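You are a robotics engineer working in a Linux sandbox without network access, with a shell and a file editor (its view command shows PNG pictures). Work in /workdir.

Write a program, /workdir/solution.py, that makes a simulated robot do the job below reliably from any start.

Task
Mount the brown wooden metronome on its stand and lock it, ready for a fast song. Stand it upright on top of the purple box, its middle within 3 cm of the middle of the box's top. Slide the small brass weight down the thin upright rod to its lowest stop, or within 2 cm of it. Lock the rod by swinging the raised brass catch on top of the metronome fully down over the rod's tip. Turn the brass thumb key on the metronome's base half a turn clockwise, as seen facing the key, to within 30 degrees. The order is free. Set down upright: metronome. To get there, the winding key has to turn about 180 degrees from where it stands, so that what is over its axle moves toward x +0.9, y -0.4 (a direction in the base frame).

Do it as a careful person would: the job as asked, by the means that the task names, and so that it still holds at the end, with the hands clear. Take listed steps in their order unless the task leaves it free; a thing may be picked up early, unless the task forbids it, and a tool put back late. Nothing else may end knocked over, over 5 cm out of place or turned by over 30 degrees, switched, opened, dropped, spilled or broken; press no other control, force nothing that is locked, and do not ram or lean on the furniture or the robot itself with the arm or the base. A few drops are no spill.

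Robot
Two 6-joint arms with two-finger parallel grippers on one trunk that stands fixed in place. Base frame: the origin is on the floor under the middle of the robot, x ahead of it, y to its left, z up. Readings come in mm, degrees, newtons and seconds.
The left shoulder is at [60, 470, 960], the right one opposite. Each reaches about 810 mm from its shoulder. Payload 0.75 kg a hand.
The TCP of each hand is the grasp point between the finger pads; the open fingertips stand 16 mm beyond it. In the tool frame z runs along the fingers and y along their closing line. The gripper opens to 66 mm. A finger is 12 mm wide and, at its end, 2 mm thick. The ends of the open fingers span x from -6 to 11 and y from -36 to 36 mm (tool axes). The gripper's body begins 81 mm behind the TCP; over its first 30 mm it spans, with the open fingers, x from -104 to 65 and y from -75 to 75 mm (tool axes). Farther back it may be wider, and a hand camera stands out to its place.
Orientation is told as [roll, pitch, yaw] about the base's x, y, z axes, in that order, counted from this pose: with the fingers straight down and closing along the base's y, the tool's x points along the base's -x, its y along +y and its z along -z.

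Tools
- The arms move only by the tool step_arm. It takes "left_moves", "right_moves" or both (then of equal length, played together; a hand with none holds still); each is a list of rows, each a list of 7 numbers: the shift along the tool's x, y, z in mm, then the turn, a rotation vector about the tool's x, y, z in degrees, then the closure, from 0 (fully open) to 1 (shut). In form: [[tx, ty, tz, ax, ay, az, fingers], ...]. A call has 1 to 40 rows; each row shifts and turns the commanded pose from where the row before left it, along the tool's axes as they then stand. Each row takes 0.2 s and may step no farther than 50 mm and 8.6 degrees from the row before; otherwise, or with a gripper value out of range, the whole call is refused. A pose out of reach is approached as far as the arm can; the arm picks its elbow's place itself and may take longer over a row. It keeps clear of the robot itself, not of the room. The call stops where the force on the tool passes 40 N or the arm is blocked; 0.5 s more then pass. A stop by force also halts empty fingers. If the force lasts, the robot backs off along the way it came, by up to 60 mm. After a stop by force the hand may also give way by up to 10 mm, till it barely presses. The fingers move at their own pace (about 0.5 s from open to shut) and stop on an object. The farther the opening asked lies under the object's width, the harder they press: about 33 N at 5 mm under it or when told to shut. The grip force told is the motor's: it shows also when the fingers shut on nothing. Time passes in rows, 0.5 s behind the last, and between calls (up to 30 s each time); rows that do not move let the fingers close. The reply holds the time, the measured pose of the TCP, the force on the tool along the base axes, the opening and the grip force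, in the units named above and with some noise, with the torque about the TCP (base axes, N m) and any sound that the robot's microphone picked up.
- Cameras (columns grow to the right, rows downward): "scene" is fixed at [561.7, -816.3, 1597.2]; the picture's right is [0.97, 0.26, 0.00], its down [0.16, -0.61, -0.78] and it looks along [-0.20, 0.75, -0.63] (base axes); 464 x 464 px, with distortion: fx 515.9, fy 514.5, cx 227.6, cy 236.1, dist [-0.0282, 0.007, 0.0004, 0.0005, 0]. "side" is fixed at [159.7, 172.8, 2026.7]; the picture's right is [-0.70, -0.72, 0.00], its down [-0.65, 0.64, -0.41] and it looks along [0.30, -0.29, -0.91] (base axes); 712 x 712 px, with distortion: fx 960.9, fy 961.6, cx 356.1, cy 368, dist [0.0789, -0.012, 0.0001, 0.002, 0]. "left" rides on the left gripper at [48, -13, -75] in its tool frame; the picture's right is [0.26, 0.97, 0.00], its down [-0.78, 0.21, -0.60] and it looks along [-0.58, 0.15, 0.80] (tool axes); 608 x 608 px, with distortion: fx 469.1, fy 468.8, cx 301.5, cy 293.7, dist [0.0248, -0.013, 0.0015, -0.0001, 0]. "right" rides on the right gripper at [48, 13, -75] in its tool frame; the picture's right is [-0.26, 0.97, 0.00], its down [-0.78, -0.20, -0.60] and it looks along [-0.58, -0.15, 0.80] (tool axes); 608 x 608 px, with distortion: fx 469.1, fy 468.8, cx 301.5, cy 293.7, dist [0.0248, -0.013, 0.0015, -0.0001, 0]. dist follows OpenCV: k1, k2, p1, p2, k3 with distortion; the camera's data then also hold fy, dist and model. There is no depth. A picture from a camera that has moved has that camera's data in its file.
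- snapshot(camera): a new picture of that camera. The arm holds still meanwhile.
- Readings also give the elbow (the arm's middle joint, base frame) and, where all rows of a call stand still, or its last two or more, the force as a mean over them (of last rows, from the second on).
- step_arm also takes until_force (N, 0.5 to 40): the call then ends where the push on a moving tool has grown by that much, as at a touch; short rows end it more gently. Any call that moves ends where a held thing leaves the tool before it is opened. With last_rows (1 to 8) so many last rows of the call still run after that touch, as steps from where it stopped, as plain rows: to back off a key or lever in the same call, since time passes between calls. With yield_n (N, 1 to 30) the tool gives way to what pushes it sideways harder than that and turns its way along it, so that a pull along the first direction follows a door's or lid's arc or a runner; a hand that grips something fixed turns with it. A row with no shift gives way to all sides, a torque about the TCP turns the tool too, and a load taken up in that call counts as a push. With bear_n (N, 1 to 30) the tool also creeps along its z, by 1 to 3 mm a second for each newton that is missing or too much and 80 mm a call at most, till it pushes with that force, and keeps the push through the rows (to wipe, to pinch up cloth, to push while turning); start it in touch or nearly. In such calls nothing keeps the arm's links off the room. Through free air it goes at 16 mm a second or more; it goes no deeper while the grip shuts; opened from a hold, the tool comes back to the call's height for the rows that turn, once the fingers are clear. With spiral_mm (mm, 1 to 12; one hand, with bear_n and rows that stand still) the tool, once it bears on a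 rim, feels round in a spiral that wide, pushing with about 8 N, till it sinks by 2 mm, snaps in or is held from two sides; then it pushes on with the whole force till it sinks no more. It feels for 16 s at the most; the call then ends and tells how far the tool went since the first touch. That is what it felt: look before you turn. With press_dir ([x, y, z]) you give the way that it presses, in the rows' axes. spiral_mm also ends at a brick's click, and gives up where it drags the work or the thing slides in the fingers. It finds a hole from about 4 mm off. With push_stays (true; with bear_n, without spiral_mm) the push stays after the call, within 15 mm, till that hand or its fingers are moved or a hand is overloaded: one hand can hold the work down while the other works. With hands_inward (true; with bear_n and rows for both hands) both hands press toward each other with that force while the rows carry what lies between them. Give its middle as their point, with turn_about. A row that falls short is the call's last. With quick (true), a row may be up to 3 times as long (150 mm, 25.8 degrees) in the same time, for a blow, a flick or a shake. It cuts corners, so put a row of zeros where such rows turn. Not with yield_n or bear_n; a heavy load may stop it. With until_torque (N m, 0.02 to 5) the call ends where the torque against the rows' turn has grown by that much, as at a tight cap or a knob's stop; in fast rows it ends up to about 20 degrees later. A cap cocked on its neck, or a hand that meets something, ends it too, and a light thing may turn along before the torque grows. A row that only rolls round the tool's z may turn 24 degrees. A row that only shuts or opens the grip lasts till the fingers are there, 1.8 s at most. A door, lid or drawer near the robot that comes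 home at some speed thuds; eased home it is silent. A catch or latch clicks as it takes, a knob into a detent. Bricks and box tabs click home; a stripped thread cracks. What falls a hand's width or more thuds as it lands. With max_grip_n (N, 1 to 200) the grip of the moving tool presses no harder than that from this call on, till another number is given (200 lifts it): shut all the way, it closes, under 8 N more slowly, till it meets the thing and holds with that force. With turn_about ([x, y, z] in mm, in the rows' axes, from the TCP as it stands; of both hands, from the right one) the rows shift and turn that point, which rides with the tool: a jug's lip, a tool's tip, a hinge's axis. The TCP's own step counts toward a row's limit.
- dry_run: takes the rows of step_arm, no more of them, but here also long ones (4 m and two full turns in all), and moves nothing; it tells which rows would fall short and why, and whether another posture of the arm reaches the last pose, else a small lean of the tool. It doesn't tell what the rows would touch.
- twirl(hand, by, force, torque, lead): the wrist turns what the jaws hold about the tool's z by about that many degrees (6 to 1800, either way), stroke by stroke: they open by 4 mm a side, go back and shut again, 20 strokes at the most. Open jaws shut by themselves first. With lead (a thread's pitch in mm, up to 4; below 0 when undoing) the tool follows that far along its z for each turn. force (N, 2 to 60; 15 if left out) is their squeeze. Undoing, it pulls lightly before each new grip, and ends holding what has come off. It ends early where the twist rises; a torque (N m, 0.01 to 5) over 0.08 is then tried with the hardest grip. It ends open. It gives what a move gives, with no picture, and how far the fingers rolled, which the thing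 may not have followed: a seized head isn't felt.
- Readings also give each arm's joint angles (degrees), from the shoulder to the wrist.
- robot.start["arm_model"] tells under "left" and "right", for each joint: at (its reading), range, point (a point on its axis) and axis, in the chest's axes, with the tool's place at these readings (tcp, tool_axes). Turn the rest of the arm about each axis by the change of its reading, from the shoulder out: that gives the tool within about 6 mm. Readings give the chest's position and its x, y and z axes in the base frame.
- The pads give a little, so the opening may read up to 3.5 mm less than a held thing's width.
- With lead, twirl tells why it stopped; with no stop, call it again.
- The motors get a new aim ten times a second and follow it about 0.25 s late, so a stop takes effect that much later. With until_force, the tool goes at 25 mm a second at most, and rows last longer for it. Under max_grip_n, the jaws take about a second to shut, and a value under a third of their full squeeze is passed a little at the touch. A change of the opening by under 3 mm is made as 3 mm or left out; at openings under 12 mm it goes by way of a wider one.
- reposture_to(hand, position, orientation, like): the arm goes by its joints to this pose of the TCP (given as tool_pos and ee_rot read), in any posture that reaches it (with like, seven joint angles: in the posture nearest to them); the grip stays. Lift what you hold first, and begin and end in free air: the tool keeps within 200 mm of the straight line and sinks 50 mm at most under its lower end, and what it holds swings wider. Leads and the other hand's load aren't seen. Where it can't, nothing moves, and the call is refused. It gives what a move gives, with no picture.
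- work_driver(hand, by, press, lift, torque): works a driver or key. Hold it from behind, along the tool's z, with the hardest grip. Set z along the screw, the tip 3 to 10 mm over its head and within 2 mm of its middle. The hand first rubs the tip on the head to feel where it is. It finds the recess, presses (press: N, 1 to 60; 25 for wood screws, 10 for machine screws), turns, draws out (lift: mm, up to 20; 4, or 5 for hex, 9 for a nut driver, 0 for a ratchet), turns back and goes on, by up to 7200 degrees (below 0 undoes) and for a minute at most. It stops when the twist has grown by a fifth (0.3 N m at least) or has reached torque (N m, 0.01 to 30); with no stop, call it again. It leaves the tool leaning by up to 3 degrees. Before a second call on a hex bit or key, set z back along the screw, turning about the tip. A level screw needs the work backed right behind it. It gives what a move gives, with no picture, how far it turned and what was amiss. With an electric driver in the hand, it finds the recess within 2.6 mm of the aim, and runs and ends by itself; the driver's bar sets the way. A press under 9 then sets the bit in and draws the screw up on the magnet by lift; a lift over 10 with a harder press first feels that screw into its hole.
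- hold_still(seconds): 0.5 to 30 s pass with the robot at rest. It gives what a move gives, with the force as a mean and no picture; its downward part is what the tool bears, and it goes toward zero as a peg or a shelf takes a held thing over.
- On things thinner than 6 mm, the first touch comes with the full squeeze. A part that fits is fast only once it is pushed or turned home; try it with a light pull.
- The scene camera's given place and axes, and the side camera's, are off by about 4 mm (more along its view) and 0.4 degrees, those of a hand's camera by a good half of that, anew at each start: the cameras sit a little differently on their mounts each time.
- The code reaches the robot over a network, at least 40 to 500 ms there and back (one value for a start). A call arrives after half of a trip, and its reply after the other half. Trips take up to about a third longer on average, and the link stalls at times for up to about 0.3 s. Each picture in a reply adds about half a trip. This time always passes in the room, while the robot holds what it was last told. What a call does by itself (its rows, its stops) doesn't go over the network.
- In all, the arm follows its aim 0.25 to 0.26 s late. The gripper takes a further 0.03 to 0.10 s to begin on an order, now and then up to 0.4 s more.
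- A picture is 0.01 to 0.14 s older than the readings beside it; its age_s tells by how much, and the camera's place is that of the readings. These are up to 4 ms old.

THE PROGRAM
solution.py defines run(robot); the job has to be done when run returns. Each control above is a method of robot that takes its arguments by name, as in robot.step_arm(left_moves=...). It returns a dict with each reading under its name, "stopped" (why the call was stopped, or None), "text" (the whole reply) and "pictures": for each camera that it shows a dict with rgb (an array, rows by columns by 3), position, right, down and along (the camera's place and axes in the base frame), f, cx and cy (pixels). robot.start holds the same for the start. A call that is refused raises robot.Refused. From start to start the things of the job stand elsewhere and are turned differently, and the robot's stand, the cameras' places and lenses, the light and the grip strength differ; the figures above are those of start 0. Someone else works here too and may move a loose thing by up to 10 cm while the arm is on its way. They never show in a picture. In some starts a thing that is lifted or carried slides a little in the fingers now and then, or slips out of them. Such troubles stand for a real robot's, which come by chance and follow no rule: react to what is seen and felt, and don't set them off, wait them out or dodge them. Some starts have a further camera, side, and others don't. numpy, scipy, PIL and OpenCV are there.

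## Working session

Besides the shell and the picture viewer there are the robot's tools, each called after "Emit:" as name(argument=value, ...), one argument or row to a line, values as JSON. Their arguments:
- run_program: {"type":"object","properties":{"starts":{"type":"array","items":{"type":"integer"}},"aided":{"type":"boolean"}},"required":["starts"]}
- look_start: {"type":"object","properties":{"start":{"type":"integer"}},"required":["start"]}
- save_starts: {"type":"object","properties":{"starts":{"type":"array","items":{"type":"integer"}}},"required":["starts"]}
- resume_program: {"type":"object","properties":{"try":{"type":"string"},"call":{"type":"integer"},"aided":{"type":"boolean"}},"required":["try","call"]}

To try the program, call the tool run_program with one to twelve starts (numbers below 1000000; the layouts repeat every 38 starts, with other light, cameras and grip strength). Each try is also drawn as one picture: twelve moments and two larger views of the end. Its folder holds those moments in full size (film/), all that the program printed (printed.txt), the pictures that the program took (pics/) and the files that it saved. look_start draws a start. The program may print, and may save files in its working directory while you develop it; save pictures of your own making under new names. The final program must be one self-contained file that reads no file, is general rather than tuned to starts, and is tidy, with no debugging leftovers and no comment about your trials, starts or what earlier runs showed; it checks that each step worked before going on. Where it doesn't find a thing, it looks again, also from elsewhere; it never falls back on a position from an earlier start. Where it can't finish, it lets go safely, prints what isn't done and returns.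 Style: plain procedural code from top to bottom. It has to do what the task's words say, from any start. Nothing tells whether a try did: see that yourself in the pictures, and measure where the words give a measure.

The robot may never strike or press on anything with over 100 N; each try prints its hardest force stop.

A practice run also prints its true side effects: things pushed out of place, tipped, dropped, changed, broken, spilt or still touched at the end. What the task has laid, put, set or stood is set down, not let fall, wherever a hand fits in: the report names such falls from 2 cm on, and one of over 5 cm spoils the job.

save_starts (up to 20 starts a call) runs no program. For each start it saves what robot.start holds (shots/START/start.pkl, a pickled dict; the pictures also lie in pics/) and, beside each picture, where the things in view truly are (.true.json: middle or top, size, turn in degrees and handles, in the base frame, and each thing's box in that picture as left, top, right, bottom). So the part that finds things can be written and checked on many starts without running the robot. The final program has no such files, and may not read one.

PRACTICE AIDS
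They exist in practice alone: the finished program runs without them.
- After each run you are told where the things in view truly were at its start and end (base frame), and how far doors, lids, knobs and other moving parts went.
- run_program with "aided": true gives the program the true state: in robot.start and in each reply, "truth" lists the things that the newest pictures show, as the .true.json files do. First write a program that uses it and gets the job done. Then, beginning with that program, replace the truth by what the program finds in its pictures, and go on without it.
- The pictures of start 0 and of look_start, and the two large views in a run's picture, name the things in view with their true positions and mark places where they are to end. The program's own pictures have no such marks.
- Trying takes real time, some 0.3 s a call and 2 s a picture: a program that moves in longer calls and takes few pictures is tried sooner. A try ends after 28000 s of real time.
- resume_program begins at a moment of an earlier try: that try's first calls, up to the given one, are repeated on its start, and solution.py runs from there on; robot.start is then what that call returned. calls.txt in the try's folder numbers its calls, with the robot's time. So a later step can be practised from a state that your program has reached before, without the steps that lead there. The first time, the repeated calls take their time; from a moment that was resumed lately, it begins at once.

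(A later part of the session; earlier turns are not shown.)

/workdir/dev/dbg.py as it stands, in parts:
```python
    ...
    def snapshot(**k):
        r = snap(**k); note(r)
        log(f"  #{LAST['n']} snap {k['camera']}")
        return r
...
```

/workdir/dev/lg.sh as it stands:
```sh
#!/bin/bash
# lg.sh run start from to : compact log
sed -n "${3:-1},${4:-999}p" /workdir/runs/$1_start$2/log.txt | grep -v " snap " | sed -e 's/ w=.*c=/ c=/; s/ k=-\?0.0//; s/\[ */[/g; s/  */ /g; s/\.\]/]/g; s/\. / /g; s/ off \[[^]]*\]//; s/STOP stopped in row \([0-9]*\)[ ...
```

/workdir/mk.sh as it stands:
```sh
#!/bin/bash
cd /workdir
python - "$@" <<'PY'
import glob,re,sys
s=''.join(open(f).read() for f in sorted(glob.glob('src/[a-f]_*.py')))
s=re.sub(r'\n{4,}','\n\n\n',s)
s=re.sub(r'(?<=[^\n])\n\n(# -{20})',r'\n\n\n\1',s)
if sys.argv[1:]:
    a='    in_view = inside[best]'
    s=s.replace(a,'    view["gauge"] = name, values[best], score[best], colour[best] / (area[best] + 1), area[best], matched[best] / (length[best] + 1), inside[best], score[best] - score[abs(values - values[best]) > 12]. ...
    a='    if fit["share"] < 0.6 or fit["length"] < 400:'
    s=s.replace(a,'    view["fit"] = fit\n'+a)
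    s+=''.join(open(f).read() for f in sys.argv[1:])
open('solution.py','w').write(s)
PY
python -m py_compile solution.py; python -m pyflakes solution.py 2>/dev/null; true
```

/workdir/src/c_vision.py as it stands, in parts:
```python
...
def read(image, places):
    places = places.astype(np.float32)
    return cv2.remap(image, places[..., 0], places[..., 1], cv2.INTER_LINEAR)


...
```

Emit:
run_program(
  starts=[212,213,214,215,216,217,218,219,220,221,222,223],
)

```text
start 212: the program ran to its end; ended at 307 s after 125 calls; force stops 0; side effects: pedal box was pushed out of place; picture: runs/024_start212/film.png
truly, at the start (base frame, mm): metronome middle [340.0, -68.0, 993.0], turned 92.0 degrees; pedal box middle [619.0, 123.0, 912.0], turned -157.0 degrees; metronome weight middle [368.0, -67.0, 1033.0], slid to 45.0 (shut 0.0, open 90.0); metronome catch middle [356.0, -67.0, 1119.0], turned to 80.0 degrees (shut 0.0, open 80.0); winding key middle [402.0, -41.0, 910.0], turned to -0.0 degrees (shut 0.0, open 360.0); metronome pendulum middle [367.0, -67.0, 1018.0], turned to 0.0 degrees (shut -28.0, open 28.0)
truly, at the end (base frame, mm): metronome middle [686.0, 161.0, 1057.0], turned -137.0 degrees; pedal box middle [683.0, 162.0, 912.0], turned -146.0 degrees; metronome weight middle [667.0, 181.0, 1053.0], slid to -0.0 (shut 0.0, open 90.0); metronome catch middle [668.0, 181.0, 1164.0], turned to -0.0 degrees (shut 0.0, open 80.0); winding key middle [625.0, 190.0, 975.0], turned to 175.0 degrees (shut 0.0, open 360.0)
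truly, parts that move: metronome weight slides from 0 (shut) to 90 (open) mm: 45 at the start, -0 to 45 on the way, -0 at the end; metronome catch turns from 0 (shut) to 80 (open) degrees: 80 at the start, -0 to 80 on the way, -0 at the end; winding key turns from 0 (shut) to 360 (open) degrees: -0 at the start, -3.5 to 175 on the way, 175 at the end; metronome pendulum turns from -28 (shut) to 28 (open) degrees: 0 at the start, -0.4 to 0.4 on the way, 0.4 at the end
The carry step did not work; looking again.
Done.

start 213: the program ran to its end; ended at 219 s after 96 calls; force stops 0; side effects: none; picture: runs/024_start213/film.png
truly, at the start (base frame, mm): metronome middle [336.0, -21.0, 993.0], turned 81.0 degrees; pedal box middle [556.0, 63.0, 912.0], turned -7.0 degrees; metronome weight middle [364.0, -25.0, 1033.0], slid to 45.0 (shut 0.0, open 90.0); metronome catch middle [352.0, -23.0, 1119.0], turned to 80.0 degrees (shut 0.0, open 80.0); winding key middle [401.0, -6.0, 910.0], turned to -0.0 degrees (shut 0.0, open 360.0)
truly, at the end (base frame, mm): metronome middle [559.0, 66.0, 1057.0], turned -156.0 degrees; pedal box middle [556.0, 63.0, 912.0], turned -7.0 degrees; metronome weight middle [547.0, 92.0, 1053.0], slid to -0.0 (shut 0.0, open 90.0); metronome catch middle [548.0, 91.0, 1164.0], turned to -0.0 degrees (shut 0.0, open 80.0); winding key middle [510.0, 113.0, 975.0], turned to 178.8 degrees (shut 0.0, open 360.0)
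truly, parts that move: metronome weight slides from 0 (shut) to 90 (open) mm: 45 at the start, -0 to 45 on the way, -0 at the end; metronome catch turns from 0 (shut) to 80 (open) degrees: 80 at the start, -0 to 80 on the way, -0 at the end; winding key turns from 0 (shut) to 360 (open) degrees: -0 at the start, -0 to 178.8 on the way, 178.8 at the end; metronome pendulum turns from -28 (shut) to 28 (open) degrees: 0 at the start, 0 to 0.4 on the way, 0.4 at the end
Done.

start 214: the program ran to its end; ended at 167 s after 76 calls; force stops 0; side effects: none; picture: runs/024_start214/film.png
truly, at the start (base frame, mm): metronome middle [445.0, -59.0, 993.0], turned 109.0 degrees; pedal box middle [507.0, 227.0, 912.0], turned -176.0 degrees; metronome weight middle [471.0, -50.0, 1033.0], slid to 45.0 (shut 0.0, open 90.0); metronome catch middle [460.0, -54.0, 1119.0], turned to 80.0 degrees (shut 0.0, open 80.0); winding key middle [496.0, -15.0, 910.0], turned to -0.0 degrees (shut 0.0, open 360.0)
truly, at the end (base frame, mm): metronome middle [511.0, 216.0, 1057.0], turned -150.0 degrees; pedal box middle [507.0, 227.0, 912.0], turned -176.0 degrees; metronome weight middle [497.0, 240.0, 1053.0], slid to -0.0 (shut 0.0, open 90.0); metronome catch middle [498.0, 240.0, 1164.0], turned to -0.0 degrees (shut 0.0, open 80.0); winding key middle [458.0, 258.0, 975.0], turned to 179.7 degrees (shut 0.0, open 360.0); metronome pendulum middle [497.0, 239.0, 1083.0], turned to 0.4 degrees (shut -28.0, open 28.0)
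truly, parts that move: metronome weight slides from 0 (shut) to 90 (open) mm: 45 at the start, -0 to 45 on the way, -0 at the end; metronome catch turns from 0 (shut) to 80 (open) degrees: 80 at the start, -0 to 80 on the way, -0 at the end; winding key turns from 0 (shut) to 360 (open) degrees: -0 at the start, -0 to 179.7 on the way, 179.7 at the end; metronome pendulum turns from -28 (shut) to 28 (open) degrees: 0 at the start, -0.4 to 0.4 on the way, 0.4 at the end
Done.

start 215: the program ran to its end; ended at 214 s after 92 calls; force stops 0; side effects: none; picture: runs/024_start215/film.png
truly, at the start (base frame, mm): metronome middle [409.0, -66.0, 993.0], turned -42.0 degrees; pedal box middle [612.0, 41.0, 912.0], turned -12.0 degrees; metronome weight middle [390.0, -87.0, 1033.0], slid to 45.0 (shut 0.0, open 90.0); metronome catch middle [398.0, -78.0, 1119.0], turned to 80.0 degrees (shut 0.0, open 80.0); winding key middle [386.0, -129.0, 910.0], turned to -0.0 degrees (shut 0.0, open 360.0); metronome pendulum middle [391.0, -86.0, 1018.0], turned to 0.0 degrees (shut -28.0, open 28.0)
truly, at the end (base frame, mm): metronome middle [612.0, 47.0, 1057.0], turned -116.0 degrees; pedal box middle [612.0, 41.0, 912.0], turned -12.0 degrees; metronome weight middle [587.0, 59.0, 1053.0], slid to -0.0 (shut 0.0, open 90.0); metronome catch middle [588.0, 58.0, 1164.0], turned to -0.0 degrees (shut 0.0, open 80.0); winding key middle [545.0, 52.0, 975.0], turned to 174.3 degrees (shut 0.0, open 360.0)
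truly, parts that move: metronome weight slides from 0 (shut) to 90 (open) mm: 45 at the start, -0 to 45 on the way, -0 at the end; metronome catch turns from 0 (shut) to 80 (open) degrees: 80 at the start, -0 to 80 on the way, -0 at the end; winding key turns from 0 (shut) to 360 (open) degrees: -0 at the start, -2.9 to 174.3 on the way, 174.3 at the end; metronome pendulum turns from -28 (shut) to 28 (open) degrees: 0 at the start, -0.4 to 0.4 on the way, 0.4 at the end
Done.

start 216: the program ran to its end; ended at 241 s after 85 calls; force stops 0; side effects: none; picture: runs/024_start216/film.png
truly, at the start (base frame, mm): metronome middle [471.0, -83.0, 993.0], turned -9.0 degrees; pedal box middle [482.0, 84.0, 912.0], turned 7.0 degrees; metronome weight middle [467.0, -111.0, 1033.0], slid to 45.0 (shut 0.0, open 90.0); metronome catch middle [468.0, -99.0, 1119.0], turned to 80.0 degrees (shut 0.0, open 80.0); winding key middle [486.0, -149.0, 910.0], turned to -0.0 degrees (shut 0.0, open 360.0); metronome pendulum middle [467.0, -110.0, 1018.0], turned to 0.0 degrees (shut -28.0, open 28.0)
truly, at the end (base frame, mm): metronome middle [483.0, 83.0, 1057.0], turned -8.0 degrees; pedal box middle [482.0, 84.0, 912.0], turned 7.0 degrees; metronome weight middle [480.0, 56.0, 1053.0], slid to -0.0 (shut 0.0, open 90.0); metronome catch middle [479.0, 57.0, 1164.0], turned to -0.0 degrees (shut 0.0, open 80.0); winding key middle [499.0, 18.0, 975.0], turned to 179.9 degrees (shut 0.0, open 360.0)
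truly, parts that move: metronome weight slides from 0 (shut) to 90 (open) mm: 45 at the start, -0 to 45 on the way, -0 at the end; metronome catch turns from 0 (shut) to 80 (open) degrees: 80 at the start, -0 to 80 on the way, -0 at the end; winding key turns from 0 (shut) to 360 (open) degrees: -0 at the start, -0 to 179.9 on the way, 179.9 at the end; metronome pendulum turns from -28 (shut) to 28 (open) degrees: 0 at the start, -0.3 to 0.4 on the way, 0.4 at the end
The metronome slipped from the hand.
The carry step did not work; looking again.
Done.

start 217: the program ran to its end; ended at 183 s after 73 calls; force stops 0; side effects: none; picture: runs/024_start217/film.png
truly, at the start (base frame, mm): metronome middle [541.0, 50.0, 993.0], turned -39.0 degrees; pedal box middle [497.0, 204.0, 912.0], turned 91.0 degrees; metronome weight middle [523.0, 28.0, 1033.0], slid to 45.0 (shut 0.0, open 90.0); metronome catch middle [531.0, 37.0, 1119.0], turned to 80.0 degrees (shut 0.0, open 80.0); winding key middle [521.0, -14.0, 910.0], turned to -0.0 degrees (shut 0.0, open 360.0)
truly, at the end (base frame, mm): metronome middle [501.0, 209.0, 1057.0], turned -52.0 degrees; pedal box middle [497.0, 204.0, 912.0], turned 91.0 degrees; metronome weight middle [479.0, 191.0, 1053.0], slid to -0.0 (shut 0.0, open 90.0); metronome catch middle [480.0, 192.0, 1164.0], turned to -0.0 degrees (shut 0.0, open 80.0); winding key middle [467.0, 150.0, 975.0], turned to 181.0 degrees (shut 0.0, open 360.0); metronome pendulum middle [480.0, 191.0, 1083.0], turned to 0.4 degrees (shut -28.0, open 28.0)
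truly, parts that move: metronome weight slides from 0 (shut) to 90 (open) mm: 45 at the start, -0 to 45 on the way, -0 at the end; metronome catch turns from 0 (shut) to 80 (open) degrees: 80 at the start, -0 to 80 on the way, -0 at the end; winding key turns from 0 (shut) to 360 (open) degrees: -0 at the start, -0 to 181 on the way, 181 at the end; metronome pendulum turns from -28 (shut) to 28 (open) degrees: 0 at the start, -0.4 to 0.4 on the way, 0.4 at the end
Done.

start 218: the program ran to its end; ended at 185 s after 90 calls; force stops 0; side effects: none; picture: runs/024_start218/film.png
truly, at the start (base frame, mm): metronome middle [373.0, 37.0, 993.0], turned -137.0 degrees; pedal box middle [677.0, 83.0, 912.0], turned 167.0 degrees; metronome weight middle [354.0, 58.0, 1033.0], slid to 45.0 (shut 0.0, open 90.0); metronome catch middle [362.0, 49.0, 1119.0], turned to 80.0 degrees (shut 0.0, open 80.0); winding key middle [312.0, 66.0, 910.0], turned to -0.0 degrees (shut 0.0, open 360.0); metronome pendulum middle [355.0, 57.0, 1018.0], turned to 0.0 degrees (shut -28.0, open 28.0)
truly, at the end (base frame, mm): metronome middle [682.0, 77.0, 1057.0], turned -138.0 degrees; pedal box middle [677.0, 83.0, 912.0], turned 167.0 degrees; metronome weight middle [663.0, 97.0, 1053.0], slid to -0.0 (shut 0.0, open 90.0); metronome catch middle [663.0, 97.0, 1164.0], turned to -0.0 degrees (shut 0.0, open 80.0); winding key middle [621.0, 106.0, 975.0], turned to 174.2 degrees (shut 0.0, open 360.0)
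truly, parts that move: metronome weight slides from 0 (shut) to 90 (open) mm: 45 at the start, -0 to 45 on the way, -0 at the end; metronome catch turns from 0 (shut) to 80 (open) degrees: 80 at the start, -0 to 80 on the way, -0 at the end; winding key turns from 0 (shut) to 360 (open) degrees: -0 at the start, -3.5 to 174.2 on the way, 174.2 at the end; metronome pendulum turns from -28 (shut) to 28 (open) degrees: 0 at the start, -0.1 to 0.4 on the way, 0.4 at the end
Done.

start 219: the program ran to its end; ended at 221 s after 98 calls; force stops 0; side effects: none; picture: runs/024_start219/film.png
truly, at the start (base frame, mm): metronome middle [515.0, -126.0, 993.0], turned -178.0 degrees; pedal box middle [502.0, 219.0, 912.0], turned 61.0 degrees; metronome weight middle [514.0, -98.0, 1033.0], slid to 45.0 (shut 0.0, open 90.0); metronome catch middle [514.0, -110.0, 1119.0], turned to 80.0 degrees (shut 0.0, open 80.0); winding key middle [488.0, -65.0, 910.0], turned to -0.0 degrees (shut 0.0, open 360.0)
truly, at the end (base frame, mm): metronome middle [503.0, 224.0, 1057.0], turned -100.0 degrees; pedal box middle [502.0, 219.0, 912.0], turned 61.0 degrees; metronome weight middle [476.0, 228.0, 1053.0], slid to -0.0 (shut 0.0, open 90.0); metronome catch middle [477.0, 228.0, 1164.0], turned to -0.0 degrees (shut 0.0, open 80.0); winding key middle [438.0, 210.0, 975.0], turned to 179.8 degrees (shut 0.0, open 360.0); metronome pendulum middle [477.0, 228.0, 1083.0], turned to 0.4 degrees (shut -28.0, open 28.0)
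truly, parts that move: metronome weight slides from 0 (shut) to 90 (open) mm: 45 at the start, -0 to 45 on the way, -0 at the end; metronome catch turns from 0 (shut) to 80 (open) degrees: 80 at the start, -0 to 80 on the way, -0 at the end; winding key turns from 0 (shut) to 360 (open) degrees: -0 at the start, -0 to 179.8 on the way, 179.8 at the end; metronome pendulum turns from -28 (shut) to 28 (open) degrees: 0 at the start, -0.4 to 0.4 on the way, 0.4 at the end
Done.

start 220: the program ran to its end; ended at 181 s after 78 calls; force stops 0; side effects: none; picture: runs/024_start220/film.png
truly, at the start (base frame, mm): metronome middle [388.0, -33.0, 993.0], turned -67.0 degrees; pedal box middle [548.0, 168.0, 912.0], turned -131.0 degrees; metronome weight middle [362.0, -44.0, 1033.0], slid to 45.0 (shut 0.0, open 90.0); metronome catch middle [373.0, -39.0, 1119.0], turned to 80.0 degrees (shut 0.0, open 80.0); winding key middle [340.0, -80.0, 910.0], turned to -0.0 degrees (shut 0.0, open 360.0); metronome pendulum middle [363.0, -43.0, 1018.0], turned to 0.0 degrees (shut -28.0, open 28.0)
truly, at the end (base frame, mm): metronome middle [550.0, 163.0, 1057.0], turned -83.0 degrees; pedal box middle [548.0, 168.0, 912.0], turned -131.0 degrees; metronome weight middle [522.0, 160.0, 1053.0], slid to -0.0 (shut 0.0, open 90.0); metronome catch middle [523.0, 160.0, 1164.0], turned to -0.0 degrees (shut 0.0, open 80.0); winding key middle [491.0, 131.0, 975.0], turned to 179.1 degrees (shut 0.0, open 360.0); metronome pendulum middle [523.0, 159.0, 1083.0], turned to 0.4 degrees (shut -28.0, open 28.0)
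truly, parts that move: metronome weight slides from 0 (shut) to 90 (open) mm: 45 at the start, -0 to 45 on the way, -0 at the end; metronome catch turns from 0 (shut) to 80 (open) degrees: 80 at the start, -0 to 80 on the way, -0 at the end; winding key turns from 0 (shut) to 360 (open) degrees: -0 at the start, -0.2 to 179.1 on the way, 179.1 at the end; metronome pendulum turns from -28 (shut) to 28 (open) degrees: 0 at the start, -0.2 to 0.4 on the way, 0.4 at the end
Done.

start 221: the program ran to its end; ended at 375 s after 140 calls; force stops 0; side effects: none; picture: runs/024_start221/film.png
truly, at the start (base frame, mm): metronome middle [505.0, -20.0, 993.0], turned 25.0 degrees; pedal box middle [550.0, 382.0, 912.0], turned -178.0 degrees; metronome weight middle [517.0, -45.0, 1033.0], slid to 45.0 (shut 0.0, open 90.0); metronome catch middle [512.0, -35.0, 1119.0], turned to 80.0 degrees (shut 0.0, open 80.0); winding key middle [554.0, -66.0, 910.0], turned to -0.0 degrees (shut 0.0, open 360.0)
truly, at the end (base frame, mm): metronome middle [553.0, 377.0, 1057.0], turned -80.0 degrees; pedal box middle [550.0, 382.0, 912.0], turned -178.0 degrees; metronome weight middle [525.0, 371.0, 1053.0], slid to -0.0 (shut 0.0, open 90.0); metronome catch middle [526.0, 372.0, 1164.0], turned to -0.0 degrees (shut 0.0, open 80.0); winding key middle [496.0, 341.0, 975.0], turned to 178.9 degrees (shut 0.0, open 360.0); metronome pendulum middle [526.0, 371.0, 1083.0], turned to 0.4 degrees (shut -28.0, open 28.0)
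truly, parts that move: metronome weight slides from 0 (shut) to 90 (open) mm: 45 at the start, -0 to 45 on the way, -0 at the end; metronome catch turns from 0 (shut) to 80 (open) degrees: 80 at the start, -0 to 80 on the way, -0 at the end; winding key turns from 0 (shut) to 360 (open) degrees: -0 at the start, -0 to 178.9 on the way, 178.9 at the end; metronome pendulum turns from -28 (shut) to 28 (open) degrees: 0 at the start, -0.4 to 0.4 on the way, 0.4 at the end
The carry step did not work; looking again.
Done.

start 222: the program ran to its end; ended at 255 s after 109 calls; force stops 0; side effects: none; picture: runs/024_start222/film.png
truly, at the start (base frame, mm): metronome middle [504.0, -230.0, 993.0], turned 120.0 degrees; pedal box middle [572.0, 20.0, 912.0], turned 106.0 degrees; metronome weight middle [528.0, -216.0, 1033.0], slid to 45.0 (shut 0.0, open 90.0); metronome catch middle [518.0, -222.0, 1119.0], turned to 80.0 degrees (shut 0.0, open 80.0); winding key middle [546.0, -177.0, 910.0], turned to -0.0 degrees (shut 0.0, open 360.0); metronome pendulum middle [527.0, -217.0, 1018.0], turned to 0.0 degrees (shut -28.0, open 28.0)
truly, at the end (base frame, mm): metronome middle [579.0, 20.0, 1057.0], turned -156.0 degrees; pedal box middle [572.0, 20.0, 912.0], turned 106.0 degrees; metronome weight middle [568.0, 45.0, 1053.0], slid to -0.0 (shut 0.0, open 90.0); metronome catch middle [568.0, 45.0, 1164.0], turned to -0.0 degrees (shut 0.0, open 80.0); winding key middle [531.0, 67.0, 975.0], turned to 174.1 degrees (shut 0.0, open 360.0)
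truly, parts that move: metronome weight slides from 0 (shut) to 90 (open) mm: 45 at the start, -0 to 45 on the way, -0 at the end; metronome catch turns from 0 (shut) to 80 (open) degrees: 80 at the start, -0 to 80 on the way, -0 at the end; winding key turns from 0 (shut) to 360 (open) degrees: -0 at the start, -1 to 174.1 on the way, 174.1 at the end; metronome pendulum turns from -28 (shut) to 28 (open) degrees: 0 at the start, -0.4 to 0.4 on the way, 0.4 at the end
The metronome slipped from the hand.
The carry step did not work; looking again.
Done.

start 223: the program ran to its end; ended at 221 s after 97 calls; force stops 0; side effects: none; picture: runs/024_start223/film.png
truly, at the start (base frame, mm): metronome middle [353.0, -22.0, 993.0], turned 96.0 degrees; pedal box middle [502.0, -12.0, 912.0], turned 93.0 degrees; metronome weight middle [381.0, -19.0, 1033.0], slid to 45.0 (shut 0.0, open 90.0); metronome catch middle [369.0, -20.0, 1119.0], turned to 80.0 degrees (shut 0.0, open 80.0); winding key middle [412.0, 9.0, 910.0], turned to -0.0 degrees (shut 0.0, open 360.0)
truly, at the end (base frame, mm): metronome middle [511.0, -18.0, 1057.0], turned -177.0 degrees; pedal box middle [502.0, -12.0, 912.0], turned 93.0 degrees; metronome weight middle [509.0, 10.0, 1053.0], slid to -0.0 (shut 0.0, open 90.0); metronome catch middle [509.0, 9.0, 1164.0], turned to -0.0 degrees (shut 0.0, open 80.0); winding key middle [482.0, 43.0, 975.0], turned to 178.5 degrees (shut 0.0, open 360.0)
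truly, parts that move: metronome weight slides from 0 (shut) to 90 (open) mm: 45 at the start, -0 to 45 on the way, -0 at the end; metronome catch turns from 0 (shut) to 80 (open) degrees: 80 at the start, -0 to 80 on the way, -0 at the end; winding key turns from 0 (shut) to 360 (open) degrees: -0 at the start, -0.3 to 178.5 on the way, 178.5 at the end; metronome pendulum turns from -28 (shut) to 28 (open) degrees: 0 at the start, -0.3 to 0.4 on the way, 0.4 at the end
Done.
```

View /workdir/runs/024_start212/film.png

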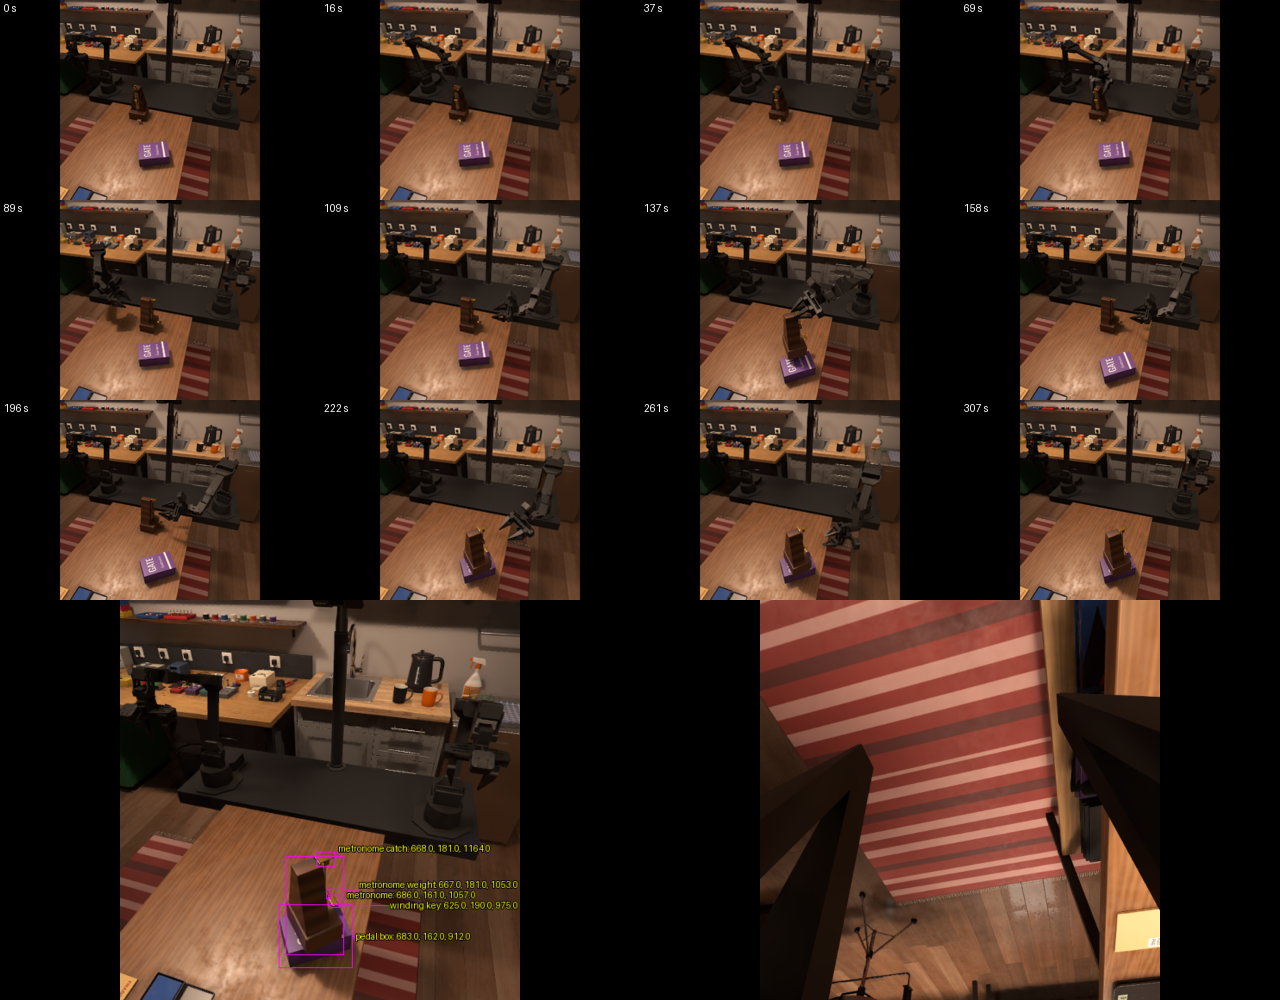

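```bash
cd /workdir; ./mk.sh dev/dbg.py
```

```text
(no output)
```

Emit:
run_program(
  starts=[212,203,204,221],
  aided=true,
)

```text
start 212: the program ran to its end; ended at 215 s after 93 calls; force stops 0; side effects: none; picture: runs/025_start212/film.png
truly, at the start (base frame, mm): metronome middle [340.0, -68.0, 993.0], turned 92.0 degrees; pedal box middle [619.0, 123.0, 912.0], turned -157.0 degrees; metronome weight middle [368.0, -67.0, 1033.0], slid to 45.0 (shut 0.0, open 90.0); metronome catch middle [356.0, -67.0, 1119.0], turned to 80.0 degrees (shut 0.0, open 80.0); winding key middle [402.0, -41.0, 910.0], turned to -0.0 degrees (shut 0.0, open 360.0); metronome pendulum middle [367.0, -67.0, 1018.0], turned to 0.0 degrees (shut -28.0, open 28.0)
truly, at the end (base frame, mm): metronome middle [624.0, 121.0, 1057.0], turned -132.0 degrees; pedal box middle [619.0, 123.0, 912.0], turned -157.0 degrees; metronome weight middle [603.0, 139.0, 1053.0], slid to -0.0 (shut 0.0, open 90.0); metronome catch middle [604.0, 139.0, 1164.0], turned to -0.0 degrees (shut 0.0, open 80.0); winding key middle [561.0, 143.0, 975.0], turned to 174.8 degrees (shut 0.0, open 360.0)
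truly, parts that move: metronome weight slides from 0 (shut) to 90 (open) mm: 45 at the start, -0 to 45 on the way, -0 at the end; metronome catch turns from 0 (shut) to 80 (open) degrees: 80 at the start, -0 to 80 on the way, -0 at the end; winding key turns from 0 (shut) to 360 (open) degrees: -0 at the start, -3.4 to 174.8 on the way, 174.8 at the end; metronome pendulum turns from -28 (shut) to 28 (open) degrees: 0 at the start, -0.1 to 0.4 on the way, 0.4 at the end
Done.

start 203: the program ran to its end; ended at 327 s after 146 calls; force stops 0; side effects: none; picture: runs/025_start203/film.png
truly, at the start (base frame, mm): metronome middle [423.0, 4.0, 993.0], turned 25.0 degrees; pedal box middle [552.0, 290.0, 912.0], turned 22.0 degrees; metronome weight middle [435.0, -21.0, 1033.0], slid to 45.0 (shut 0.0, open 90.0); metronome catch middle [430.0, -11.0, 1119.0], turned to 80.0 degrees (shut 0.0, open 80.0); winding key middle [472.0, -42.0, 910.0], turned to -0.0 degrees (shut 0.0, open 360.0)
truly, at the end (base frame, mm): metronome middle [551.0, 286.0, 1057.0], turned -88.0 degrees; pedal box middle [552.0, 290.0, 912.0], turned 22.0 degrees; metronome weight middle [523.0, 285.0, 1053.0], slid to -0.0 (shut 0.0, open 90.0); metronome catch middle [524.0, 285.0, 1164.0], turned to -0.0 degrees (shut 0.0, open 80.0); winding key middle [490.0, 259.0, 975.0], turned to 179.2 degrees (shut 0.0, open 360.0); metronome pendulum middle [524.0, 285.0, 1083.0], turned to 0.4 degrees (shut -28.0, open 28.0)
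truly, parts that move: metronome weight slides from 0 (shut) to 90 (open) mm: 45 at the start, -0 to 45 on the way, -0 at the end; metronome catch turns from 0 (shut) to 80 (open) degrees: 80 at the start, -0 to 80 on the way, -0 at the end; winding key turns from 0 (shut) to 360 (open) degrees: -0 at the start, -0.1 to 179.2 on the way, 179.2 at the end; metronome pendulum turns from -28 (shut) to 28 (open) degrees: 0 at the start, -0.4 to 0.4 on the way, 0.4 at the end
The carry step did not work; looking again.
Done.

start 204: the program ran to its end; ended at 258 s after 112 calls; force stops 0; side effects: none; picture: runs/025_start204/film.png
truly, at the start (base frame, mm): metronome middle [557.0, -126.0, 993.0], turned 42.0 degrees; pedal box middle [485.0, 183.0, 912.0], turned 140.0 degrees; metronome weight middle [576.0, -147.0, 1033.0], slid to 45.0 (shut 0.0, open 90.0); metronome catch middle [568.0, -138.0, 1119.0], turned to 80.0 degrees (shut 0.0, open 80.0); winding key middle [617.0, -155.0, 910.0], turned to -0.0 degrees (shut 0.0, open 360.0); metronome pendulum middle [575.0, -146.0, 1018.0], turned to 0.0 degrees (shut -28.0, open 28.0)
truly, at the end (base frame, mm): metronome middle [482.0, 173.0, 1057.0], turned -153.0 degrees; pedal box middle [485.0, 183.0, 912.0], turned 140.0 degrees; metronome weight middle [469.0, 198.0, 1053.0], slid to -0.0 (shut 0.0, open 90.0); metronome catch middle [470.0, 197.0, 1164.0], turned to -0.0 degrees (shut 0.0, open 80.0); winding key middle [431.0, 217.0, 975.0], turned to 178.0 degrees (shut 0.0, open 360.0); metronome pendulum middle [469.0, 197.0, 1083.0], turned to 0.4 degrees (shut -28.0, open 28.0)
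truly, parts that move: metronome weight slides from 0 (shut) to 90 (open) mm: 45 at the start, -0 to 45 on the way, -0 at the end; metronome catch turns from 0 (shut) to 80 (open) degrees: 80 at the start, -0 to 80 on the way, -0 at the end; winding key turns from 0 (shut) to 360 (open) degrees: -0 at the start, -0 to 178 on the way, 178 at the end; metronome pendulum turns from -28 (shut) to 28 (open) degrees: 0 at the start, -0.4 to 0.4 on the way, 0.4 at the end
The catch step did not work; looking again.
Done.

start 221: the program ran to its end; ended at 369 s after 142 calls; force stops 0; side effects: none; picture: runs/025_start221/film.png
truly, at the start (base frame, mm): metronome middle [505.0, -20.0, 993.0], turned 25.0 degrees; pedal box middle [550.0, 382.0, 912.0], turned -178.0 degrees; metronome weight middle [517.0, -45.0, 1033.0], slid to 45.0 (shut 0.0, open 90.0); metronome catch middle [512.0, -35.0, 1119.0], turned to 80.0 degrees (shut 0.0, open 80.0); winding key middle [554.0, -66.0, 910.0], turned to -0.0 degrees (shut 0.0, open 360.0)
truly, at the end (base frame, mm): metronome middle [551.0, 376.0, 1057.0], turned -78.0 degrees; pedal box middle [550.0, 382.0, 912.0], turned -178.0 degrees; metronome weight middle [523.0, 370.0, 1053.0], slid to -0.0 (shut 0.0, open 90.0); metronome catch middle [524.0, 371.0, 1164.0], turned to -0.0 degrees (shut 0.0, open 80.0); winding key middle [495.0, 339.0, 975.0], turned to 179.5 degrees (shut 0.0, open 360.0); metronome pendulum middle [524.0, 370.0, 1083.0], turned to 0.4 degrees (shut -28.0, open 28.0)
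truly, parts that move: metronome weight slides from 0 (shut) to 90 (open) mm: 45 at the start, -0 to 45 on the way, -0 at the end; metronome catch turns from 0 (shut) to 80 (open) degrees: 80 at the start, -0 to 80 on the way, -0 at the end; winding key turns from 0 (shut) to 360 (open) degrees: -0 at the start, -0.1 to 179.5 on the way, 179.5 at the end; metronome pendulum turns from -28 (shut) to 28 (open) degrees: 0 at the start, -0.4 to 0.4 on the way, 0.4 at the end
The carry step did not work; looking again.
Done.
```

```bash
cd /workdir && sed -n '44,75p' runs/024_start212/calls.txt | tr '\n' ';'; ls runs/024_start212/pics | grep png | tr '\n' ' '; ls runs/024_start212/film; cat tile.py; python dev/sm.py '025*'; W=170 dev/lg.sh 025 212 | sed -n '44,66p'
```

```text
44 117.1 s snapshot;45 119.8 s step_arm;46 121.6 s step_arm;47 123.5 s step_arm;48 125.0 s step_arm;49 126.2 s step_arm;50 129.4 s step_arm;51 130.5 s step_arm;52 131.9 s step_arm;53 133.7 s step_arm;54 135.0 s step_arm;55 136.4 s step_arm;56 136.7 s snapshot;57 137.1 s snapshot;58 141.5 s step_arm;59 141.8 s snapshot;60 142.1 s snapshot;61 144.8 s step_arm;62 146.6 s step_arm;63 147.8 s step_arm;64 150.0 s step_arm;65 154.5 s step_arm;66 155.7 s step_arm;67 155.9 s snapshot;68 158.1 s snapshot;69 158.5 s snapshot;70 164.9 s step_arm;71 165.2 s snapshot;72 165.6 s snapshot;73 187.4 s step_arm;74 187.6 s snapshot;75 191.7 s step_arm;000_left.png 000_right.png 000_scene.png 000_side.png 001_scene.png 002_side.png 006_right.png 009_right.png 020_right.png 024_right.png 026_right.png 027_scene.png 028_side.png 044_right.png 045_scene.png 046_side.png 052_left.png 054_left.png 055_scene.png 056_side.png 070_scene.png 071_side.png 073_scene.png 074_side.png 082_left.png 083_scene.png 084_side.png 086_scene.png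 087_side.png 090_left.png 092_left.png 093_scene.png 094_side.png 102_scene.png 103_side.png 111_left.png 112_scene.png 113_side.png 115_left.png 117_left.png 125_left.png 128_left.png 130_left.png 140_left.png 142_left.png 145_left.png 00_0s.png
01_16s.png
02_37s.png
03_69s.png
04_89s.png
05_109s.png
06_137s.png
07_158s.png
08_196s.png
09_222s.png
10_261s.png
11_307s.png
import cv2, numpy as np, sys, os
# tile.py out cols size gamma files...
out,cols,sz,g=sys.argv[1],int(sys.argv[2]),int(sys.argv[3]),float(sys.argv[4])
ims=[]
for f in sys.argv[5:]:
    im=cv2.imread(f); im=cv2.resize(im,(sz,int(sz*im.shape[0]/im.shape[1])),interpolation=cv2.INTER_CUBIC if sz>im.shape[1] else cv2.INTER_AREA)
    im=(255*(im/255.)**g).astype(np.uint8)
    cv2.putText(im,os.path.basename(f)[:-4],(5,18),0,0.6,(0,255,0),2); ims.append(im)
while len(ims)%cols: ims.append(np.zeros_like(ims[0]))
cv2.imwrite(out,np.vstack([np.hstack(ims[i:i+cols]) for i in range(0,len(ims),cols)]))
025_203 L13 146 off 4 z1057  t0 w=-0.0 c=-0.0 k=179.2 p=0.4 | S S #55left #55sl33.6 #104sl6.3
025_204 L14 112 off 10 z1057  t0 w=-0.0 c=-0.0 k=178.0 p=0.4 | S #11M[ 8 -9 4] #12M[-8 9 -4] S
025_212 L22 93 off 5 z1057  t0 w=-0.0 c=-0.0 k=174.8 p=0.4 | S
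025_221 L31 142 off 6 z1057  t0 w=-0.0 c=-0.0 k=179.5 p=0.4 | S #29M[ 12 -26 7] #32M[-12 26 -7] S #73sl7.6
sight #42 0.86/2212 change [-2.7 6.2 7 1.2 -1.3 -1 ] at [416 57 880 -178]
 #43 l 8r f=[-11 6 -2] gap=66.0 z=1061 q=[23 8 106 81 61 -106] | M [409 53 993] y-179 t0 B [619 123] c=-0.0 p=-0.1 
sight #44 0.86/2364 change [0.9 1.3 1.1 -0.2 -0 -0.7] at [417 57 880 -178]
compare #46 scB0.92 siB0.89 scM0.79 siM0.90 err [8 4] [8 4] cams [-1 -0 -2 -3]
 #47 l 5r f=[-13 9 -2] gap=66.0 z=1078 q=[28 11 99 79 57 -100] | M [409 53 993] y-179 t0 B [619 123] c=-0.0 p=-0.1 
 #48 l 5r f=[-13 8 -2] gap=66.0 z=1076 q=[32 14 95 79 54 -98] | M [409 53 993] y-179 t0 B [619 123] c=-0.0 p=-0.1 
 #49 l 2r f=[-14 8 0] gap=47.8 z=1076 q=[32 14 94 79 54 -98] | M [410 53 993] y-179 t0 B [619 123] c=-0.0 p=0.2 
 #50 l 4r f=[1 -2 -14] gap=47.8 z=1096 q=[32 13 92 76 55 -94] | M [410 51 1013] y-180 t0 B [619 123] c=-0.0 p=0.2 
held True slide 0 mark -111 zerr 0.5 room 86
 #51 l 3r f=[8 -5 -6] gap=47.8 z=1098 q=[31 13 92 77 51 -92] | M [432 59 1014] y-175 t0 B [619 123] c=-0.0 p=0.2 
held True slide 0 mark -111 zerr 0.8 room 68
 #52 l 12r f=[-22 10 -11] gap=46.6 z=1162 q=[27 24 62 33 30 -34] | M [624 120 1077] y-133 t1 B [619 123] c=-0.0 p=0.2 
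held True slide 2.8 mark -111 zerr 2.2 room -118
compare #54 scB0.90 siB0.51! scM0.87 siM0.42! err [8 4] [6 6] cams [-0 -0 -2 -3]
 #55 l 7r f=[25 -10 2] gap=46.6 z=1143 q=[27 22 69 39 24 -41] | M [621 122 1058] y-133 t1 B [619 123] c=-0.0 p=0.3 
 #56 l 5r f=[14 -3 12] gap=46.6 z=1141 q=[27 22 70 43 22 -44] | M [622 122 1057] y-132 t0 B [619 123] c=-0.0 p=0.3 
 #57 l 2r f=[7 -1 7] gap=46.6 z=1141 q=[27 22 71 44 21 -45] | M [622 122 1057] y-132 t0 B [619 123] c=-0.0 p=0.3 
set_down True dz 1.5
 #58 l 2r f=[-8 4 -4] gap=65.5 z=1141 q=[27 22 71 43 21 -44] | M [622 122 1057] y-132 t0 B [619 123] c=-0.0 p=0.2 
 #59 l 17r f=[15 -8 0] gap=65.5 z=1098 q=[22 -1 109 84 20 -89] | M [622 122 1057] y-132 t0 B [619 123] c=-0.0 p=0.2 
 #60 l 2r f=[13 -8 1] gap=65.5 z=1098 q=[22 -1 109 84 20 -89] | M [622 122 1057] y-132 t0 B [619 123] c=-0.0 p=0.2 
sight #61 0.84/2174 change [-4.3 -9 -0.6 -0.1 -0.1 2 ] at [631 131 945 -129]
compare #63 scB0.93 siB0.76 scM0.88 siM0.89 err [8 5] [9 7] cams [-0 -1 -2 -3]
```

```bash
cd /workdir && cat > dev/probe.py <<'EOF'
def run(robot):
    s = robot.start
    print(s["text"][:120].replace("\n", " | "), "stopped:", s["stopped"])
    print({k: s[k] for k in s if k.startswith("left") and "elbow" not in k and "torque" not in k})
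    r = robot.snapshot(camera="side")
    for t in r.get("truth") or []:
        if t["name"] in ("metronome", "pedal box"):
            print(t["name"], t["centre"], t["yaw"], t.get("tilt"), t["foot_top_z"])
    robot.snapshot(camera="scene"); robot.snapshot(camera="left")
EOF
cp dev/probe.py solution.py; cd runs/024_start212/pics; python /workdir/tile.py /tmp/a.png 3 460 0.7 055_scene.png 070_scene.png 073_scene.png 056_side.png 071_side.png 074_side.png
```

```text
(no output)
```

View /tmp/a.png

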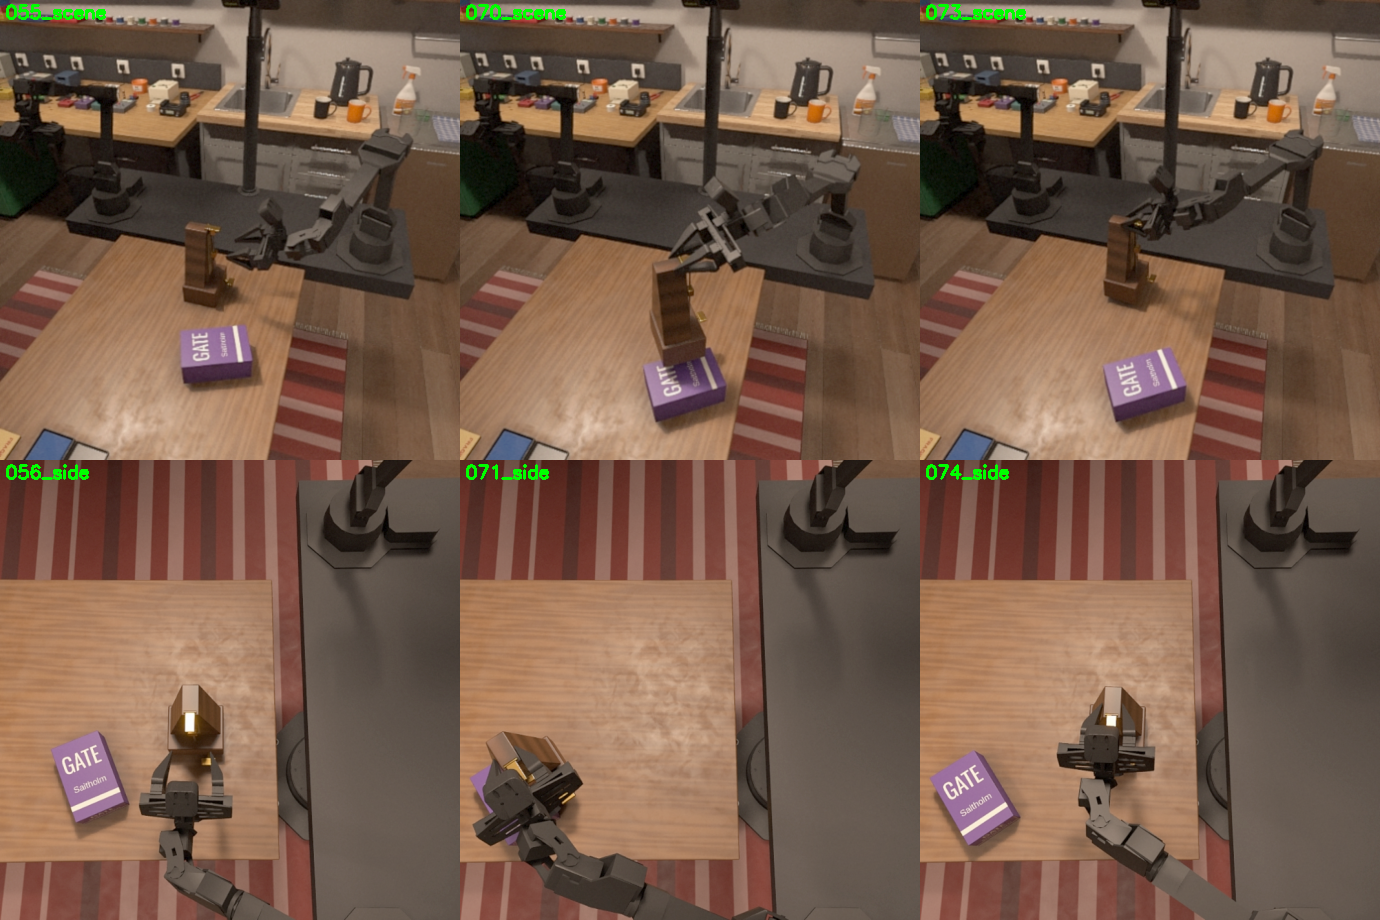

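Emit:
resume_program(
  try="024_start212",
  call=50,
  aided=true,
)

```text
start 212: the program ran to its end; ended at 131 s after 3 calls; force stops 0; side effects: pedal box was pushed out of place; metronome is still touched; picture: runs/026_start212/film.png
truly, at the start (base frame, mm): metronome middle [340.0, -68.0, 993.0], turned 92.0 degrees; pedal box middle [619.0, 123.0, 912.0], turned -157.0 degrees; metronome weight middle [368.0, -67.0, 1033.0], slid to 45.0 (shut 0.0, open 90.0); metronome catch middle [356.0, -67.0, 1119.0], turned to 80.0 degrees (shut 0.0, open 80.0); winding key middle [402.0, -41.0, 910.0], turned to -0.0 degrees (shut 0.0, open 360.0); metronome pendulum middle [367.0, -67.0, 1018.0], turned to 0.0 degrees (shut -28.0, open 28.0)
truly, at the end (base frame, mm): metronome middle [608.0, 115.0, 1048.0], turned -146.0 degrees; pedal box middle [682.0, 162.0, 912.0], turned -146.0 degrees; metronome weight middle [596.0, 141.0, 1077.0], slid to 34.1 (shut 0.0, open 90.0); metronome catch middle [605.0, 147.0, 1153.0], turned to -0.0 degrees (shut 0.0, open 80.0); winding key middle [543.0, 145.0, 969.0], turned to -0.0 degrees (shut 0.0, open 360.0); metronome pendulum middle [596.0, 140.0, 1073.0], turned to -0.4 degrees (shut -28.0, open 28.0); teaspoon middle [860.0, 160.0, 887.0], turned -80.0 degrees
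truly, parts that move: metronome weight slides from 0 (shut) to 90 (open) mm: 45 at the start, 34.1 to 45 on the way, 34.1 at the end; metronome catch turns from 0 (shut) to 80 (open) degrees: 80 at the start, -0 to 80 on the way, -0 at the end; winding key turns from 0 (shut) to 360 (open) degrees: -0 at the start, -0 to -0 on the way, -0 at the end; metronome pendulum turns from -28 (shut) to 28 (open) degrees: 0 at the start, -0.4 to 0.2 on the way, -0.4 at the end
time: 129.4 | left_tool_pos: [615.3, 131.7, 1160.2] | left_ee_rot: [-6.4, -69.9, -49.8] | left_ft_force: [-24.2, 7.8, -11.8] | l stopped: None
{'left_tool_pos': [615.3, 131.7, 1160.2], 'left_ee_rot': [-6.4, -69.9, -49.8], 'left_ft_force': [-24.2, 7.8, -11.8], 'left_finger_gap': 34.8, 'left_grip_force': 32.9, 'left_joint angles': [21.9, 26.8, 0.0, 57.9, 52.4, 42.5, -54.8], "left joints allow a turn about the tool's z of": [120.0, -230.0]}
metronome [608.0, 115.0, 1048.0] -146.0 8 [928.0, 1168.0]
pedal box [682.0, 162.0, 912.0] -146.0 0 [880.0, 945.0]
```

```bash
cd /workdir && cat > dev/sl.py <<'EOF'
import glob,re,numpy as np,pickle,os
tot=0
for d in sorted(glob.glob('/workdir/runs/0*')):
    run=int(os.path.basename(d).split('_')[0])
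    if run<9 or not os.path.exists(d+'/moves.pkl'): continue
    try: M=pickle.load(open(d+'/moves.pkl','rb'))
    except Exception: continue
    prev=None; ev=[]
    for m in M:
        t=m.get('truth')
        if not t: continue
        L=m['load']>0 and 'set_gap' not in m['who']
        import sys; sys.path.insert(0,'/workdir')
        if 'g' not in globals():
            g={}; exec(open('/workdir/final_v1.py.txt').read(),g)
        z=g['tool_pose'](m['hand'],m['read']+m['offsets'])[2,3]-t['foot_top_z'][0]
        if L and prev is not None and 25<prev[1]<60:
            dz=z-prev[0]
            if (dz>5 or m['gap']<25) and 'set_down' not in m['who'] or m['gap']<25:
                ev.append(f"#{m['n']} {[w for w in m['who'] if w in ('rise','bring','set_down','convey','carry')][-1:]} rows{len(m['poses'])} h{prev[2]-880:.0f}->{t['foot_top_z'][0]-880:.0f} dz{dz:.0f} gap{prev[1]:.0f}->{m['gap']:.0f} t{t['tilt']}"+(' LEFT' if m['stopped'] and 'left the' in m['stopped'] else ''))
        prev=(z,m['gap'],t['foot_top_z'][0])
    tot+=1
    if ev: print(os.path.basename(d),' | '.join(ev))
print(tot)
EOF
python dev/sl.py | cut -c1-260
```

```text
012_start74 #51 ['convey'] rows28 h19->3 dz10 gap50->48 t2
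013_start109 #50 ['rise'] rows5 h65->65 dz39 gap50->33 t0 LEFT
013_start111 #49 ['rise'] rows11 h0->3 dz36 gap49->33 t1 LEFT | #72 ['rise'] rows8 h0->0 dz38 gap31->0 t0 LEFT
013_start82 #28 ['bring'] rows22 h17->45 dz38 gap49->33 t2 | #33 ['rise'] rows9 h0->48 dz6 gap33->33 t7 | #37 ['set_down'] rows20 h41->0 dz23 gap33->0 t0 LEFT | #55 ['rise'] rows9 h0->0 dz74 gap50->0 t0 LEFT | #75 ['bring'] rows20 h58->87 dz5 gap48->46 t0
013_start88 #50 ['bring'] rows26 h21->0 dz41 gap50->34 t7 LEFT | #56 ['bring'] rows27 h64->0 dz10 gap33->33 t9 | #68 ['bring'] rows27 h64->0 dz26 gap33->3 t28
016_start111 #25 ['rise'] rows13 h0->0 dz53 gap49->24 t2 LEFT
016_start80 #38 ['bring'] rows9 h93->90 dz6 gap55->55 t1
016_start88 #52 ['bring'] rows13 h19->0 dz38 gap49->33 t1 LEFT
017_start131 #28 ['bring'] rows9 h23->-5 dz91 gap48->0 t92 LEFT
017_start132 #26 ['bring'] rows9 h21->0 dz85 gap47->0 t0 LEFT
022_start131 #29 ['rise'] rows4 h0->0 dz38 gap49->32 t0 LEFT
022_start144 #33 ['bring'] rows13 h22->34 dz52 gap55->5 t10 LEFT
022_start146 #27 ['bring'] rows22 h18->0 dz59 gap50->0 t0 LEFT
025_start203 #55 ['bring'] rows16 h19->0 dz25 gap49->34 t1 LEFT | #104 ['bring'] rows14 h23->88 dz6 gap48->45 t0
025_start221 #73 ['bring'] rows22 h19->11 dz10 gap48->45 t1
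68
```

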